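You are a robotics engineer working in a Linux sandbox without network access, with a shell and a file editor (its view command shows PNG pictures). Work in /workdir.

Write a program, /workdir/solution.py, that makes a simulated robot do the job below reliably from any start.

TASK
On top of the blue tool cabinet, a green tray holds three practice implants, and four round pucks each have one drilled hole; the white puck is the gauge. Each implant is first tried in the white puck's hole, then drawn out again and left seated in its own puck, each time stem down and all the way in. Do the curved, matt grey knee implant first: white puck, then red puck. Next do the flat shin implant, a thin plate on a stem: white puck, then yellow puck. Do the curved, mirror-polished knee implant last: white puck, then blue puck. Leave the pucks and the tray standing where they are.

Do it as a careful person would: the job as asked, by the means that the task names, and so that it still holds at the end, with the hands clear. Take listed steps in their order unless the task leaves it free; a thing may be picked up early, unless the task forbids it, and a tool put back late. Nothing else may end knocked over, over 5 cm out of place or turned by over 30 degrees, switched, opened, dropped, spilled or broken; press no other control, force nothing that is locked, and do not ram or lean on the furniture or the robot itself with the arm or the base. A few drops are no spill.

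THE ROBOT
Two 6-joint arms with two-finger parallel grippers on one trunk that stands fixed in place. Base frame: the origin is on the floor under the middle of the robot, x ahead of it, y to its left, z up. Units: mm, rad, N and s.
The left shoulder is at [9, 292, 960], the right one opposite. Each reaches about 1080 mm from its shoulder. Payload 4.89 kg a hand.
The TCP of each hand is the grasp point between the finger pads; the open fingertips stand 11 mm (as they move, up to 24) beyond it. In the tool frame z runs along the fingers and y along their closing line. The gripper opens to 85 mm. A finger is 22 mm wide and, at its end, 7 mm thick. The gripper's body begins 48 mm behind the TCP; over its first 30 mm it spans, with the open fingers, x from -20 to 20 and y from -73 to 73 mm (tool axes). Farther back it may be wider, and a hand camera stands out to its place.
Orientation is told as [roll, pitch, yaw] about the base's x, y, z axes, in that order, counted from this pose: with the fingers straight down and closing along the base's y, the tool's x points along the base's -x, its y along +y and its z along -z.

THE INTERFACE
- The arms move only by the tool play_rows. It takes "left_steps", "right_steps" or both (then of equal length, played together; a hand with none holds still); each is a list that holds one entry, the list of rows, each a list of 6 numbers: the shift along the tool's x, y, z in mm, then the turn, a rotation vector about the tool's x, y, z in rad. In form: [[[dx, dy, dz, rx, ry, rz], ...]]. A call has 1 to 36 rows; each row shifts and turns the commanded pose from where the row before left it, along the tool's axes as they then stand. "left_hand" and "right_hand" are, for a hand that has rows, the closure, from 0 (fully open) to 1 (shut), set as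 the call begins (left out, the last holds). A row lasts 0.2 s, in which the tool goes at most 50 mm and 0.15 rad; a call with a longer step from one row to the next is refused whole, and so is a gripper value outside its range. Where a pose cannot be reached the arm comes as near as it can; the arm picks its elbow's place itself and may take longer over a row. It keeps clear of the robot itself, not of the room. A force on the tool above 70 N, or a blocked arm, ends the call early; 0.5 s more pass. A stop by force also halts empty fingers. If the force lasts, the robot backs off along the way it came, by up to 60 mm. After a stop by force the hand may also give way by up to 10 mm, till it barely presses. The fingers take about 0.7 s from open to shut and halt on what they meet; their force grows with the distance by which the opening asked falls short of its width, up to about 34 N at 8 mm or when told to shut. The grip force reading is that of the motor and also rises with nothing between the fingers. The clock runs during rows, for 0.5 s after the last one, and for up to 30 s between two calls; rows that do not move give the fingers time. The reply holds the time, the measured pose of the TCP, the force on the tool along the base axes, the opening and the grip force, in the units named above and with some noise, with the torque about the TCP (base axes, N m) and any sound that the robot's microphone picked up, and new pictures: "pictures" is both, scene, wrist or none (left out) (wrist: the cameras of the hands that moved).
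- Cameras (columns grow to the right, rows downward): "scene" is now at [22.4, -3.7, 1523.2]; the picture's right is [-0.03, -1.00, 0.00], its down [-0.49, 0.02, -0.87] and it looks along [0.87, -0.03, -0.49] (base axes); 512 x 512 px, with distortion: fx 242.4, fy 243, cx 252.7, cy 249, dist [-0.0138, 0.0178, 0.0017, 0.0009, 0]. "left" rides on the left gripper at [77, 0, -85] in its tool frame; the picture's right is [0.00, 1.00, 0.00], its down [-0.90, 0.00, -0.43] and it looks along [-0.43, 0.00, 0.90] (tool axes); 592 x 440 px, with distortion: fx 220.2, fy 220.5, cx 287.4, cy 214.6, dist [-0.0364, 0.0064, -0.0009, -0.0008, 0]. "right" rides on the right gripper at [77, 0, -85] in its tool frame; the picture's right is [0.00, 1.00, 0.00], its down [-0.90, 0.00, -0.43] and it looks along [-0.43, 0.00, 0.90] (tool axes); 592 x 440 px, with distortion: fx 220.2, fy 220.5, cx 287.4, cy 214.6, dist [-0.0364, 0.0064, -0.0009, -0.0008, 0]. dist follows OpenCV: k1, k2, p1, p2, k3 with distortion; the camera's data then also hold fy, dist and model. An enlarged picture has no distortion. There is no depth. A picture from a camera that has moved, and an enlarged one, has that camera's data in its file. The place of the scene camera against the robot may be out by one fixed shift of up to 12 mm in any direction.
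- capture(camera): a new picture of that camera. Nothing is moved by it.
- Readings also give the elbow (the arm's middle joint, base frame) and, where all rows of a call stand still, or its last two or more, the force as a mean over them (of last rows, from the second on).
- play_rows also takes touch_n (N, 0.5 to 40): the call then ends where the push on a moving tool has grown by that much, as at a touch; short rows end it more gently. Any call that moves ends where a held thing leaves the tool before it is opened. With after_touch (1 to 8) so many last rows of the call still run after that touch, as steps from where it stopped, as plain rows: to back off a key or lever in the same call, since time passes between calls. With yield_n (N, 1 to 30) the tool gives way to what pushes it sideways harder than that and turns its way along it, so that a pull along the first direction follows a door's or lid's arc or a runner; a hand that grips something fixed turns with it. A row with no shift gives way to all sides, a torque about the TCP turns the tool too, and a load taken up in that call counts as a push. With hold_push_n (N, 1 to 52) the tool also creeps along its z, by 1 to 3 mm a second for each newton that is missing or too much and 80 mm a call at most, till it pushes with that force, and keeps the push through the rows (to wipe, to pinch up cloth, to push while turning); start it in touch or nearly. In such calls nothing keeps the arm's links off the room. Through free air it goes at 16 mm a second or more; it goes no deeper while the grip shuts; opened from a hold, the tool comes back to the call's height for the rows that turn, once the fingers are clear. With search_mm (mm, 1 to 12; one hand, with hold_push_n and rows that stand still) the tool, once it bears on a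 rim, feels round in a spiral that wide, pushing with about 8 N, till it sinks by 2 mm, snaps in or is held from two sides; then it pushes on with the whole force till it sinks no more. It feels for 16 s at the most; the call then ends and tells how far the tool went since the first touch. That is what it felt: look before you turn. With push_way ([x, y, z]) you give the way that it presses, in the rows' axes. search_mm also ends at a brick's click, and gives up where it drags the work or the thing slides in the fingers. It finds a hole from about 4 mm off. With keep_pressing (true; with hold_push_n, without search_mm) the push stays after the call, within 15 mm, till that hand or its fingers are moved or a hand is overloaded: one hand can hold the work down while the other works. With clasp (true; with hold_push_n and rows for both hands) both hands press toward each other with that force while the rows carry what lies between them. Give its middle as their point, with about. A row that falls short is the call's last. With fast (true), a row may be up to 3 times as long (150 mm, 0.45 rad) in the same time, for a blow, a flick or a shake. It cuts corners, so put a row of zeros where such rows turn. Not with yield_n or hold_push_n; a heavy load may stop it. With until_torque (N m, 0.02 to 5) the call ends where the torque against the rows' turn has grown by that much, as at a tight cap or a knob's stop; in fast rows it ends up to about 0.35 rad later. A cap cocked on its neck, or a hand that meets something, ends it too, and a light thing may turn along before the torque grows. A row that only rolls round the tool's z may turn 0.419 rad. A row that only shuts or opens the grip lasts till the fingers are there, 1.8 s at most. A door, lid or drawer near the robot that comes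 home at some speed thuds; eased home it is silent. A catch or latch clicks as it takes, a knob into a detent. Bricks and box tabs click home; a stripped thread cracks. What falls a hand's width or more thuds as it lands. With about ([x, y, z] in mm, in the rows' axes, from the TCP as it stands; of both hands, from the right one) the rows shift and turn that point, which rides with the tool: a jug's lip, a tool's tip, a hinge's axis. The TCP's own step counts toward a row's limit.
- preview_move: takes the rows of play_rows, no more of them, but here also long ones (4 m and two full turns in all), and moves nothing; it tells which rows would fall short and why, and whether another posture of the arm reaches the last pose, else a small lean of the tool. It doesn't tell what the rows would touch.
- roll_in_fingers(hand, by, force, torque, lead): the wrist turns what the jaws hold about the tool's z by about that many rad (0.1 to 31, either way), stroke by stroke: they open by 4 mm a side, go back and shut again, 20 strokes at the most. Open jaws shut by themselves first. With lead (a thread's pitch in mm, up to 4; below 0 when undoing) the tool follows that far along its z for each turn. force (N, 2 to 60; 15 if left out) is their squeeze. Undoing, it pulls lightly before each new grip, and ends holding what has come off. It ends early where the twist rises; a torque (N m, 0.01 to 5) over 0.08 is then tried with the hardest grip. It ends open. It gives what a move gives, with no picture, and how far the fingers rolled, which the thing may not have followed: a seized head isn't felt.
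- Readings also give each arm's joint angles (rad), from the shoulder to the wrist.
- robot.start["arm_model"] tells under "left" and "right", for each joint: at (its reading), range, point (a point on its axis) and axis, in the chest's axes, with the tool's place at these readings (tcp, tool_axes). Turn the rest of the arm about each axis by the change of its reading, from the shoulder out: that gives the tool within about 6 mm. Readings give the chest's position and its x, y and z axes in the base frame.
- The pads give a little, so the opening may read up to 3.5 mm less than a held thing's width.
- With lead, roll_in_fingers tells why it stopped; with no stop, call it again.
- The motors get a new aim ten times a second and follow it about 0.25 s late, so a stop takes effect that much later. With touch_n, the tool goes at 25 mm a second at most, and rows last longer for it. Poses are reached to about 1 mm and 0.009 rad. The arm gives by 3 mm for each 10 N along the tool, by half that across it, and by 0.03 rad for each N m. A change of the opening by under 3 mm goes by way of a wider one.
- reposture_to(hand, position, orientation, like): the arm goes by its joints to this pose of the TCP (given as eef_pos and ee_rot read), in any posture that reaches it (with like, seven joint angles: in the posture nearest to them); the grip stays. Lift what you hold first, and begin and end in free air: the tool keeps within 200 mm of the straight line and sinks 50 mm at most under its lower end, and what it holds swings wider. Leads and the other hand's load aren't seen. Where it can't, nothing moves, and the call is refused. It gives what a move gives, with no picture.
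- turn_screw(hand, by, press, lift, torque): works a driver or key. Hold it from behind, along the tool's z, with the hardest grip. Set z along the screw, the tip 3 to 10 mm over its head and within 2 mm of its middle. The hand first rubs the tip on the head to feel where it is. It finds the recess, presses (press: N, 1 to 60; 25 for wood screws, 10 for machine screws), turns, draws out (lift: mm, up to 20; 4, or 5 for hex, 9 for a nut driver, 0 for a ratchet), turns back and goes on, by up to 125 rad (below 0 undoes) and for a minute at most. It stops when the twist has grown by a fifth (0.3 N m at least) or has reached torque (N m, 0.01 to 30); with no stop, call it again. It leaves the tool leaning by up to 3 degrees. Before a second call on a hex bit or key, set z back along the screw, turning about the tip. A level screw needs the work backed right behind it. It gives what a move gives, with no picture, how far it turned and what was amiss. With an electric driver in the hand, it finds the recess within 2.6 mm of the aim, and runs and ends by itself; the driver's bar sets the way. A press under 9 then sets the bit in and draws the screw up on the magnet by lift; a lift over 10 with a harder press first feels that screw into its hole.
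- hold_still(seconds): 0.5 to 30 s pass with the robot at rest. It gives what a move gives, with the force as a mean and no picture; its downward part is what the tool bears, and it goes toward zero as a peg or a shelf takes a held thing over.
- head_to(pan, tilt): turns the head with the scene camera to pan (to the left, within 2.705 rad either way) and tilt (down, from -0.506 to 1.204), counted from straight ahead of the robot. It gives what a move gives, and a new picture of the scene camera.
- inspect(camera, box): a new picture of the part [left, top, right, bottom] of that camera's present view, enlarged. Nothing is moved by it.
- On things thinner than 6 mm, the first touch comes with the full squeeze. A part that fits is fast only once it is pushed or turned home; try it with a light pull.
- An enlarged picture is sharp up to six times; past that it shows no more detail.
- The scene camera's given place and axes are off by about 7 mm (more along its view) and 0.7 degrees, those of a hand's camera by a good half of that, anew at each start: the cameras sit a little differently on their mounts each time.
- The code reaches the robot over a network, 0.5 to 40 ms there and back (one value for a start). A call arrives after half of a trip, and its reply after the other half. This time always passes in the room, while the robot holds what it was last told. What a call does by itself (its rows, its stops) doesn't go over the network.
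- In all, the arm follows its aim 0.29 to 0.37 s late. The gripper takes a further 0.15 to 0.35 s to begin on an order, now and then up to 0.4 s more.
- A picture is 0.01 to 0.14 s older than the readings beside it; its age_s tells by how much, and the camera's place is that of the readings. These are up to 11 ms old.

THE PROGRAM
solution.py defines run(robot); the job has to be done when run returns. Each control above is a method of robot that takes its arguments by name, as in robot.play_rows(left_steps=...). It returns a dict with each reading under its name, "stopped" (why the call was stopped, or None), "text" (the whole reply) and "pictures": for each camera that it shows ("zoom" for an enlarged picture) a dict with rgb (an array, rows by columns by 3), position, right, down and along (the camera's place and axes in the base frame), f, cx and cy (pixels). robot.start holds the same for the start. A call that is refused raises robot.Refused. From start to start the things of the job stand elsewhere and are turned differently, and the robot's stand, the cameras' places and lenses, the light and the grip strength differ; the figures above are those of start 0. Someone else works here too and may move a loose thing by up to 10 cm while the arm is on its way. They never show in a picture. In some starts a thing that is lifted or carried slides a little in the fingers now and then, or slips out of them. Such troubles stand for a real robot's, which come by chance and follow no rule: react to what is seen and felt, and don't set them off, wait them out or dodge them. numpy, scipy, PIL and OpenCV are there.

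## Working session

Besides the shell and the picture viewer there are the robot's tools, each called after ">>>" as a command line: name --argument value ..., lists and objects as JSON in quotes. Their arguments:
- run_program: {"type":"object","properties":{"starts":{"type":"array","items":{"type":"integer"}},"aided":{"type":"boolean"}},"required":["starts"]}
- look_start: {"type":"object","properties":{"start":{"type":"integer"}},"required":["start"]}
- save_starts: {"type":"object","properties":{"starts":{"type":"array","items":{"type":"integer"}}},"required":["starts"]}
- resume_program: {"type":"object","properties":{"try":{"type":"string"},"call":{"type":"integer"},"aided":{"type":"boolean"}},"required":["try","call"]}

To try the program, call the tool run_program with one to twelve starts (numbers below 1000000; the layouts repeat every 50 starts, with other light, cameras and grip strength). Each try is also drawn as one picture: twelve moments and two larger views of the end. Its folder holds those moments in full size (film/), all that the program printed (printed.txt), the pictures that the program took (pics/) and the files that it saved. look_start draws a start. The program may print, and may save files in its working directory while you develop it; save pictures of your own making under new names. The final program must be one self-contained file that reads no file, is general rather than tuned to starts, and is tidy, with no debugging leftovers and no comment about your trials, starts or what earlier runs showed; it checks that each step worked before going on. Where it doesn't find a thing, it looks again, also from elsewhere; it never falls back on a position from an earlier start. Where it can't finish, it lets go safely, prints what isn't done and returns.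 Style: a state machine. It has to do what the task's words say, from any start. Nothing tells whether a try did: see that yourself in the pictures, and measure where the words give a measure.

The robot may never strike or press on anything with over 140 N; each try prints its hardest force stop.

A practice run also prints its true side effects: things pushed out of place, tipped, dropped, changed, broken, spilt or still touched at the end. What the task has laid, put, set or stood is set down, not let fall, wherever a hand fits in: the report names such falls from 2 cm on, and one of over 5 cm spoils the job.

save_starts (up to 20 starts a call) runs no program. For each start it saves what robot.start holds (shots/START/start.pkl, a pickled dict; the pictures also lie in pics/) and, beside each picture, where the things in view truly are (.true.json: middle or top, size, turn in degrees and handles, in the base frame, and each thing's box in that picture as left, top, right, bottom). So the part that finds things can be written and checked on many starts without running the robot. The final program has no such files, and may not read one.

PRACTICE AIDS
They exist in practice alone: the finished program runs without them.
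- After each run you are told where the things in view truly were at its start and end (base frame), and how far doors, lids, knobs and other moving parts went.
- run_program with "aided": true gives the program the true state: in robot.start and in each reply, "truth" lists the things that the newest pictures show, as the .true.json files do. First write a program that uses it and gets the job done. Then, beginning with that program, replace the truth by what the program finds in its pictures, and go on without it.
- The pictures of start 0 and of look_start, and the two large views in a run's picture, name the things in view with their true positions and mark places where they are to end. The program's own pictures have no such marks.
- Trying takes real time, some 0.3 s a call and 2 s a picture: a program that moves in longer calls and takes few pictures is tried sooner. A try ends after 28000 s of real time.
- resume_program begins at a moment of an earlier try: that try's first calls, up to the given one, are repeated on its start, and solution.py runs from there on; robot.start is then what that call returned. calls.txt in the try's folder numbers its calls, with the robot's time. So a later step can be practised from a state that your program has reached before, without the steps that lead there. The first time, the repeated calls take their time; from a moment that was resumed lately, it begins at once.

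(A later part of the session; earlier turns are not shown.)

>>> run_program --starts '[2,3,4]'

```text
start 2: the program ran to its end; ended at 735 s after 300 calls; force stops 1, the hardest at 78 N; side effects: none; picture: runs/012_start2/film.png
truly, at the start (base frame, mm): matt knee implant middle [629.0, -185.0, 1007.0], turned 90.0 degrees; white puck socket top [628.0, 191.0, 980.0], turned -9.0 degrees; red puck socket top [838.0, -149.0, 980.0], turned -21.0 degrees; flat shin implant middle [715.0, -100.0, 994.0], turned 90.0 degrees; yellow puck socket top [834.0, 82.0, 980.0], turned -6.0 degrees; polished knee implant middle [629.0, -15.0, 1007.0], turned 90.0 degrees; blue puck socket top [790.0, 245.0, 980.0], turned 127.0 degrees; carrier puck middle [628.0, 191.0, 983.0], turned -9.0 degrees; socket tray middle [671.0, -100.0, 977.0], turned 90.0 degrees; top tool cabinet drawer middle [610.0, 50.0, 863.0], slid to 0.0 (shut 0.0, open 375.0); carrier puck middle [790.0, 245.0, 983.0], turned 127.0 degrees
truly, at the end (base frame, mm): matt knee implant middle [840.0, -148.0, 1019.0], turned 120.0 degrees; white puck socket top [628.0, 191.0, 980.0], turned -9.0 degrees; red puck socket top [838.0, -149.0, 980.0], turned -21.0 degrees; flat shin implant middle [628.0, 191.0, 1006.0], turned -159.0 degrees; yellow puck socket top [834.0, 82.0, 980.0], turned -6.0 degrees; polished knee implant middle [628.0, -15.0, 1007.0], turned 89.0 degrees; blue puck socket top [790.0, 245.0, 980.0], turned 127.0 degrees; carrier puck middle [628.0, 191.0, 983.0], turned -9.0 degrees; carrier puck middle [790.0, 245.0, 983.0], turned 127.0 degrees; carrier puck middle [834.0, 82.0, 983.0], turned -6.0 degrees; top tool cabinet drawer middle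 [610.0, 50.0, 863.0], slid to 0.0 (shut 0.0, open 375.0); socket tray middle [671.0, -99.0, 977.0], turned 90.0 degrees; second tool cabinet drawer middle [610.0, 50.0, 755.0], slid to 0.0 (shut 0.0, open 375.0); carrier puck middle [838.0, -149.0, 983.0], turned -21.0 degrees; big spanner middle [480.0, -540.0, 885.0], turned -178.0 degrees
truly, parts that move: top tool cabinet drawer slides from 0 (shut) to 375 (open) mm: 0 at the start, 0 to 0 on the way, 0 at the end; second tool cabinet drawer slides from 0 (shut) to 375 (open) mm: 0 at the start, 0 to 0 on the way, 0 at the end; third tool cabinet drawer slides from 0 (shut) to 375 (open) mm: 0 at the start, 0 to 0 on the way, 0 at the end
carry: test drop
The matt knee is seated in the white puck.
The matt knee is seated in the red puck.
carry: test drop
The shin is seated in the white puck.
approach: the arm fell short
search: stopped in row 6 (left hand): the force on the tool passed its limit at 78 N (the readings are from after the stop) (hand on the other arm); the commanded pose is now the measured one
The shin is not to be found.
Not done: the shin into the yellow puck.
Not done: the polished knee into the white puck.
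Not done: the polished knee into the blue puck.

start 3: the program ran to its end; ended at 633 s after 236 calls; force stops 0; side effects: none; picture: runs/012_start3/film.png
truly, at the start (base frame, mm): matt knee implant middle [578.0, -317.0, 1007.0], turned 90.0 degrees; white puck socket top [600.0, 48.0, 980.0], turned 90.0 degrees; red puck socket top [820.0, -252.0, 980.0], turned 90.0 degrees; flat shin implant middle [664.0, -232.0, 994.0], turned 90.0 degrees; yellow puck socket top [802.0, -69.0, 980.0], turned -122.0 degrees; polished knee implant middle [578.0, -147.0, 1007.0], turned 90.0 degrees; blue puck socket top [757.0, 67.0, 980.0], turned -88.0 degrees; carrier puck middle [600.0, 48.0, 983.0], turned 90.0 degrees; socket tray middle [620.0, -232.0, 977.0], turned 90.0 degrees; carrier puck middle [757.0, 67.0, 983.0], turned -88.0 degrees; top tool cabinet drawer middle [610.0, -50.0, 863.0], slid to 0.0 (shut 0.0, open 375.0); carrier puck middle [820.0, -252.0, 983.0], turned 90.0 degrees
truly, at the end (base frame, mm): matt knee implant middle [819.0, -252.0, 1019.0], turned -40.0 degrees; white puck socket top [596.0, 46.0, 980.0], turned 90.0 degrees; red puck socket top [820.0, -252.0, 980.0], turned 90.0 degrees; flat shin implant middle [677.0, -83.0, 973.0], turned 124.0 degrees; yellow puck socket top [802.0, -69.0, 980.0], turned -122.0 degrees; polished knee implant middle [578.0, -147.0, 1007.0], turned 90.0 degrees; blue puck socket top [759.0, 66.0, 980.0], turned -88.0 degrees
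truly, parts that move: top tool cabinet drawer slides from 0 (shut) to 375 (open) mm: 0 at the start, 0 to 0 on the way, 0 at the end; second tool cabinet drawer slides from 0 (shut) to 375 (open) mm: 0 at the start, 0 to 0 on the way, 0 at the end; third tool cabinet drawer slides from 0 (shut) to 375 (open) mm: 0 at the start, 0 to 0 on the way, 0 at the end; socket switch turns from -7 (shut) to 7 (open) degrees: -7 at the start, -7 to -7 on the way, -7 at the end; second socket switch turns from -7 (shut) to 7 (open) degrees: 7 at the start, 7 to 7 on the way, 7 at the end
The matt knee is seated in the white puck.
carry: test drop
The matt knee is seated in the red puck.
carry: test drop
plan: no grip takes the shin
plan: no grip takes the shin
plan: no grip takes the shin
plan: no grip takes the shin
plan: no grip takes the shin
plan: no grip takes the shin
plan: no grip takes the shin
plan: no grip takes the shin
plan: no grip takes the shin
plan: no grip takes the shin
plan: no grip takes the shin
plan: no grip takes the shin
Not done: the shin into the white puck.
Not done: the shin into the yellow puck.
Not done: the polished knee into the white puck.
Not done: the polished knee into the blue puck.

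start 4: the program ran to its end; ended at 814 s after 324 calls; force stops 0; side effects: none; picture: runs/012_start4/film.png
truly, at the start (base frame, mm): matt knee implant middle [528.0, -317.0, 1007.0], turned 90.0 degrees; white puck socket top [588.0, 39.0, 980.0], turned 101.0 degrees; red puck socket top [739.0, -275.0, 980.0], turned -1.0 degrees; flat shin implant middle [614.0, -232.0, 994.0], turned 90.0 degrees; yellow puck socket top [726.0, -43.0, 980.0], turned 76.0 degrees; polished knee implant middle [528.0, -147.0, 1007.0], turned 90.0 degrees; blue puck socket top [631.0, 178.0, 980.0], turned 10.0 degrees; socket tray middle [570.0, -232.0, 977.0], turned 90.0 degrees; carrier puck middle [588.0, 39.0, 983.0], turned 101.0 degrees; carrier puck middle [739.0, -275.0, 983.0], turned -1.0 degrees; carrier puck middle [631.0, 178.0, 983.0], turned 10.0 degrees; big spanner middle [430.0, -640.0, 885.0], turned -178.0 degrees; top tool cabinet drawer middle [560.0, -50.0, 863.0], slid to 0.0 (shut 0.0, open 375.0); carrier puck middle [726.0, -43.0, 983.0], turned 76.0 degrees
truly, at the end (base frame, mm): matt knee implant middle [739.0, -275.0, 1019.0], turned 90.0 degrees; white puck socket top [589.0, 39.0, 980.0], turned 101.0 degrees; red puck socket top [739.0, -275.0, 980.0], turned -1.0 degrees; flat shin implant middle [622.0, -50.0, 973.0], turned 138.0 degrees; yellow puck socket top [726.0, -43.0, 980.0], turned 76.0 degrees; polished knee implant middle [527.0, -147.0, 1007.0], turned 90.0 degrees; blue puck socket top [631.0, 178.0, 980.0], turned 10.0 degrees; big spanner middle [430.0, -640.0, 885.0], turned -178.0 degrees
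truly, parts that move: top tool cabinet drawer slides from 0 (shut) to 375 (open) mm: 0 at the start, 0 to 0 on the way, 0 at the end; second tool cabinet drawer slides from 0 (shut) to 375 (open) mm: 0 at the start, 0 to 0 on the way, 0 at the end; third tool cabinet drawer slides from 0 (shut) to 375 (open) mm: 0 at the start, 0 to 0 on the way, 0 at the end; socket switch turns from -7 (shut) to 7 (open) degrees: -7 at the start, -7 to -7 on the way, -7 at the end; second socket switch turns from -7 (shut) to 7 (open) degrees: 7 at the start, 7 to 7 on the way, 7 at the end
carry: test drop
The matt knee is seated in the white puck.
The matt knee is seated in the red puck.
The shin is seated in the white puck.
carry: test drop
approach: the shin is not where it was
plan: no grip takes the shin
plan: no grip takes the shin
plan: no grip takes the shin
plan: no grip takes the shin
plan: no grip takes the shin
plan: no grip takes the shin
plan: no grip takes the shin
plan: no grip takes the shin
plan: no grip takes the shin
approach: the shin is not where it was
plan: no grip takes the shin
Not done: the shin into the yellow puck.
Not done: the polished knee into the white puck.
Not done: the polished knee into the blue puck.
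```

```bash
cd /workdir; ls; wc -l src/*.py; cat build.sh; ls runs | tail -20
```

```text
base.py
build.sh
dev.py
e1.py
e2.py
e3.py
e4.py
e5.py
e6.py
e7.py
e8.py
err0.pkl
err1.pkl
mont.py
pics
replay.py
runs
shots
sol_v1_dev.py
solution.py
src
start0
summ.sh
t1.py
t2.py
t3.py
t_cal.py
t_cal2.py
t_col.py
t_hand.py
t_kin.py
t_model.py
t_ortho.py
tab.py
tl.py
   77 src/a_geom.py
  144 src/b_arm.py
   88 src/c_view.py
  181 src/d_solid.py
   88 src/e_fit.py
  204 src/f_find.py
  194 src/g_plan.py
  511 src/h_job.py
 1487 total
#!/bin/bash
cd /workdir
if [ "$1" = final ]; then cat src/*.py | grep -v '  #D$' > solution.py; else cat src/*.py dev.py $1 > solution.py; fi
python -c "import ast;ast.parse(open('/workdir/solution.py').read())" && wc -l solution.py
005_start0
006_start0
006_start1
006_start2
006_start3
007_start0
008_start0
009_start0
010_start1
011_start0
011_start2
011_start3
011_start4
011_start5
011_start6
011_start7
011_start8
012_start2
012_start3
012_start4
```

```bash
cd /workdir; cat src/a_geom.py src/b_arm.py src/c_view.py
```

```text
import functools
import itertools

import cv2
import numpy as np
from scipy import ndimage
from scipy.spatial.transform import Rotation

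# ---------------------------------------------------------------- geometry

UP = np.array([0.0, 0.0, 1.0])
TOOL_DOWN = np.diag([-1.0, 1.0, -1.0])


def unit(v):
    v = np.asarray(v, float)
    return v / np.maximum(np.linalg.norm(v, axis=-1, keepdims=True), 1e-12)


def turn(vector):
    return cv2.Rodrigues(np.asarray(vector, float))[0]


def turn_vector(matrix):
    return Rotation.from_matrix(matrix).as_rotvec()


class Pose:
    """A rigid placement: axes R (as columns) and origin p."""

    def __init__(self, p=(0, 0, 0), R=None):
        self.p = np.array(p, float)
        self.R = np.eye(3) if R is None else np.array(R, float)

    def __matmul__(self, other):
        return Pose(self.p + self.R @ other.p, self.R @ other.R)

    def __call__(self, points):
        return np.asarray(points, float) @ self.R.T + self.p

    def inverse(self):
        return Pose(-self.R.T @ self.p, self.R.T)

    def shifted(self, shift):
        return Pose(self.p + shift, self.R)

    def raised(self, height):
        return self.shifted(UP * height)

    def at_height(self, z):
        return self.raised(z - self.p[2])

    def nudged(self, step, about):
        """Shifted by step[:3] and turned by step[3:] about the given point."""
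        R = turn(step[3:])
        return Pose(about + R @ (self.p - about) + step[:3], R @ self.R)

    def gap(self, other):
        cosine = (np.trace(self.R.T @ other.R) - 1) / 2
        return np.linalg.norm(self.p - other.p), np.arccos(np.clip(cosine, -1, 1))

    def toward(self, other, share):
        swing = turn_vector(self.R.T @ other.R)
        return Pose(self.p + share * (other.p - self.p), self.R @ turn(share * swing))


def upright(p, yaw=0.0):
    return Pose(p, turn(UP * yaw))


def leaning(lean, yaw):
    """Tool axes with the fingers tipped forward by lean, forward being the heading yaw."""
    return turn(UP * yaw) @ turn([0, -lean, 0]) @ TOOL_DOWN


def heading(vector):
    return np.arctan2(vector[1], vector[0])


# ---------------------------------------------------------------- the arms

CAMERA_TILT = 0.444
CAMERA_MOUNT = Pose([77, 0, -85], turn([0, -CAMERA_TILT, 0]) @ turn(UP * np.pi / 2))
FULL_OPENING = 85.0
STILL = [0.0] * 6


class Kinematics:
    """The arm's chain as robot.start tells it, in the base frame."""

    def __init__(self, model, chest):
        self.used = [i for i, axis in enumerate(model["axis"]) if np.any(axis)]
        self.at = np.array(model["at"])[self.used]
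        self.low, self.high = np.array(model["range"])[self.used].T
        self.points = chest(model["point"])[self.used]
        self.axes = unit(np.array(model["axis"])[self.used] @ chest.R.T)
        self.tool = chest @ Pose(model["tcp"], Rotation.from_matrix(np.array(model["tool_axes"]).T).as_matrix())

    def forward(self, q):
        R, p = np.eye(3), np.zeros(3)
        points, axes = np.empty((6, 3)), np.empty((6, 3))
        for i in range(6):
            points[i], axes[i] = R @ self.points[i] + p, R @ self.axes[i]
            R = R @ turn(self.axes[i] * (q[i] - self.at[i]))
            p = points[i] - R @ self.points[i]
        return Pose(p, R) @ self.tool, points, axes

    def wrist_points(self, q):
        """Points round the housings of the wrist's joints."""
        tool, points, _ = self.forward(q)
        centres = np.vstack([points[3:], tool([0, 0, -242])])
        return (centres[:, None] + 62 * np.vstack([np.eye(3), -np.eye(3)])).reshape(-1, 3)

    def solve(self, pose, q, margin):
        """Joint angles near q that give the pose with a margin (rad) from limits and singular postures, or None."""
        for _ in range(25):
            tool, points, axes = self.forward(q)
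            miss = np.r_[(pose.p - tool.p) / 300, cv2.Rodrigues(pose.R @ tool.R.T)[0].ravel()]
            if np.abs(miss).max() < 1e-3:
                inside = np.all(q > self.low + margin) and np.all(q < self.high - margin)
                return q if inside and q[2] > 2.5 * margin and abs(np.sin(q[4])) > 2 * margin else None
            J = np.vstack([np.cross(axes, tool.p - points).T / 300, axes.T])
            step = np.linalg.solve(J.T @ J + 1e-4 * np.eye(6), J.T @ miss)
            q = q + step * min(1.0, 0.5 / np.abs(step).max())
        return None

    def follow(self, q, start, poses, margin=0.14):
        """The joint angles all along straight moves through the poses, or None."""
        course = []
        for pose in poses:
            far, angle = start.gap(pose)
            count = int(max(far / 70, angle / 0.35)) + 1
            for k in range(1, count + 1):
                q = self.solve(start.toward(pose, k / count), q, margin)
                if q is None:
                    return None
                course.append(q)
            start = pose
        return course


class Arm:
    """One arm with its gripper and camera; it keeps track of the commanded pose."""

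    def __init__(self, robot, side):
        start = robot.start
        self.robot, self.side = robot, side
        chest = Pose(start["chest position"], np.array(start["chest axes"]).T)
        self.chain = Kinematics(start["arm_model"][side], chest)
        self.lens = start["pictures"][side]
        self.shoulder = self.chain.points[0]
        self.mount_error, self.calibrated, self.parked = Pose(), False, False
        self.read(start)
        self.aim = self.pose

    def read(self, reply):
        side = self.side
        axes = Rotation.from_euler("xyz", reply[side + "_ee_rot"]).as_matrix() @ TOOL_DOWN
        self.pose = Pose(reply[side + "_eef_pos"], axes)
        self.joints = np.array(reply[side + "_joint angles"])[self.chain.used]
        self.opening = reply[side + "_gripper_width"]
        self.force = np.array(reply.get(side + "_mean force", reply[side + "_ft_force"]))

    def strain(self, tool):
        """A cost for how far out and how far off its easy posture the arm has to go for the pose."""
        stretch = np.linalg.norm(tool([0, 0, -242]) - self.shoulder)
        ease = Pose(tool.p, leaning(0.4, heading(tool.p - self.shoulder))).gap(tool)[1]
        return np.inf if stretch > 910 else max(0, stretch - 600) / 1000 + max(0, stretch - 800) / 100 + 0.15 * ease ** 2

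    def play(self, rows, closure=None, **options):
        if closure is not None:
            options[self.side + "_hand"] = float(closure)
        reply = self.robot.play_rows(**{self.side + "_steps": [rows]}, **options)
        self.read(reply)
        return reply["stopped"]

    def move(self, poses, step=45.0, rest=0, **options):
        """Straight moves through the poses; returns why they were stopped, or None."""
        poses = [poses] if isinstance(poses, Pose) else poses
        stops, last = [], self.aim
        for pose in poses:
            far, angle = last.gap(pose)
            count = max(1, int(np.ceil(max(far / step, angle / min(0.14, step / 280)))))
            stops += [last.toward(pose, k / count) for k in range(1, count + 1)]
            last = pose
        stops += [last] * rest
        for first in range(0, len(stops), 36):
            course = [self.aim] + stops[first:first + 36]
            steps = [a.inverse() @ b for a, b in zip(course, course[1:])]
            stopped = self.play([np.r_[s.p, turn_vector(s.R)].round(5).tolist() for s in steps], **options)
            self.aim = course[-1]
            if stopped and "row's line" in stopped:
                way = unit(course[-1].p - course[0].p)
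                self.aim = self.aim.shifted(way * ((self.pose.p - self.aim.p) @ way))
            far, angle = self.aim.gap(self.pose)
            if far > 8 or angle > 0.04 or (stopped and "row's line" not in stopped):
                self.aim = self.pose
                return stopped or "the arm fell short"
            if stopped:
                return stopped
        return None

    def grip(self, opening):
        self.play([STILL], closure=np.clip(1 - opening / FULL_OPENING, 0, 1))

    def camera(self, tool=None):
        return (tool or self.pose) @ CAMERA_MOUNT @ self.mount_error

    def picture(self):
        return View(self.robot.capture(camera=self.side)["pictures"][self.side], self)

    def close_up(self, points, margin=8.0):
        """An enlarged picture that takes in the points with a margin (mm) round them."""
        whole = View(self.lens, pose=self.camera())
        pixels, size = whole.project(points), np.array(whole.size)
        margin = margin * whole.f[0] / max(whole.depth(points).min(), 60)
        low, high = pixels.min(0) - margin, pixels.max(0) + margin
        span = size * np.clip(((high - low) / size).max(), 1 / 6, 0.99)
        corner = np.clip((low + high - span) / 2, 0, size - 1 - span)
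        box = [int(v) for v in np.r_[corner, corner + span]]
        return View(self.robot.inspect(camera=self.side, box=box)["pictures"]["zoom"], self)


# ---------------------------------------------------------------- pictures

class View:
    """A picture with its camera; the camera's axes are right, down and along."""

    def __init__(self, picture, arm=None, pose=None):
        axes = np.array([picture["right"], picture["down"], picture["along"]]).T
        self.told = Pose(picture["position"], Rotation.from_matrix(axes).as_matrix())
        self.pose = pose or (self.told @ arm.mount_error if arm else self.told)
        self.hand = arm and (arm.pose.inverse(), hand_boxes(arm.opening)[3:9] + np.array([-0.7, 0.7])[:, None])
        self.f = np.array([picture["f"], picture.get("fy", picture["f"])])
        self.centre = np.array([picture["cx"], picture["cy"]])
        self.dist = np.array(picture.get("dist", np.zeros(5)), float)
        self.rgb = picture["rgb"]
        self.size = self.rgb.shape[1::-1]

    def depth(self, points):
        return (np.asarray(points) - self.pose.p) @ self.pose.R[:, 2]

    def grain(self, point):
        """The size (mm) of a pixel at the point."""
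        return self.depth(point) / self.f[0]

    def project(self, points):
        local = (np.asarray(points, float) - self.pose.p) @ self.pose.R
        flat = local[..., :2] / np.maximum(local[..., 2:], 1.0)
        if self.dist.any():
            k1, k2, p1, p2, k3 = self.dist
            x, y = flat[..., 0], flat[..., 1]
            r = np.minimum(x * x + y * y, 4.0)
            gain = 1 + r * (k1 + r * (k2 + r * k3))
            flat = np.stack([x * gain + 2 * p1 * x * y + p2 * (r + 2 * x * x),
                             y * gain + 2 * p2 * x * y + p1 * (r + 2 * y * y)], -1)
        return flat * self.f + self.centre

    def rays(self, pixels):
        flat = (np.asarray(pixels, float).reshape(-1, 2) - self.centre) / self.f
        if self.dist.any():
            flat = cv2.undistortPoints(flat[:, None], np.eye(3), self.dist)[:, 0]
        return np.c_[flat, np.ones(len(flat))] @ self.pose.R.T

    def on_level(self, pixels, z):
        rays = self.rays(pixels)
        return self.pose.p + rays * ((z - self.pose.p[2]) / rays[:, 2:])

    def shows(self, points, border=2):
        pixels = self.project(points)
        inside = np.all((pixels >= border) & (pixels <= np.array(self.size) - 1 - border), -1)
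        seen = inside & (self.depth(points) > 20)
        if self.hand:
            to_tool, boxes = self.hand
            _, near, far = passage(to_tool(points)[..., None, :], to_tool(self.pose.p), boxes[:, 0], boxes[:, 1])
            seen &= np.all(near >= far, -1)
        return seen

    def tones(self):
        return cv2.GaussianBlur(np.log(self.rgb.astype(np.float32) + 30), (0, 0), 0.8)

    def sample(self, image, pixels):
        flat = np.ascontiguousarray(pixels, np.float32).reshape(len(pixels), -1, 2)
        values = cv2.remap(image, flat, None, cv2.INTER_LINEAR, borderMode=cv2.BORDER_REPLICATE)
        return values.reshape(pixels.shape[:-1] + image.shape[2:])

    def contrast(self, points, across, offsets):
        """How strong an edge is at each offset (mm) across each point, and the pixels per mm there."""
        pixels = self.project(points)
        step = self.project(points + across) - pixels
        normal = unit(step)
        line = pixels[:, None] + step[:, None] * offsets[None, :, None]
        change = 0
        for side in (-1.5, 0, 1.5):
            beside = line + side * (normal[:, ::-1] * (1, -1))[:, None]
            change = change + self.sample(self.tones, beside + normal[:, None]) - self.sample(self.tones, beside - normal[:, None])
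        return np.linalg.norm(change, axis=-1) / 3, np.linalg.norm(step, axis=1)

    def nearest_edges(self, points, across, reach):
        """The offset (mm) of the likeliest edge within reach of each point, and a weight for it."""
        offsets = np.linspace(-2, 2, 41) * reach
        strength, _ = self.contrast(points, across, offsets)
        peak = (strength[:, 1:-1] >= strength[:, :-2]) & (strength[:, 1:-1] > strength[:, 2:])
        merit = peak * np.sqrt(strength[:, 1:-1]) * np.exp(-0.5 * (offsets[1:-1] / reach) ** 2)
        row, best = np.arange(len(points)), merit.argmax(1) + 1
        before, top, after = (strength[row, best + k] for k in (-1, 0, 1))
        shift = np.clip(0.5 * (before - after) / np.minimum(before - 2 * top + after, -1e-9), -1, 1)
        return offsets[best] + shift * (offsets[1] - offsets[0]), peak.any(1) * top ** 2 / (top ** 2 + 0.1 ** 2)
```

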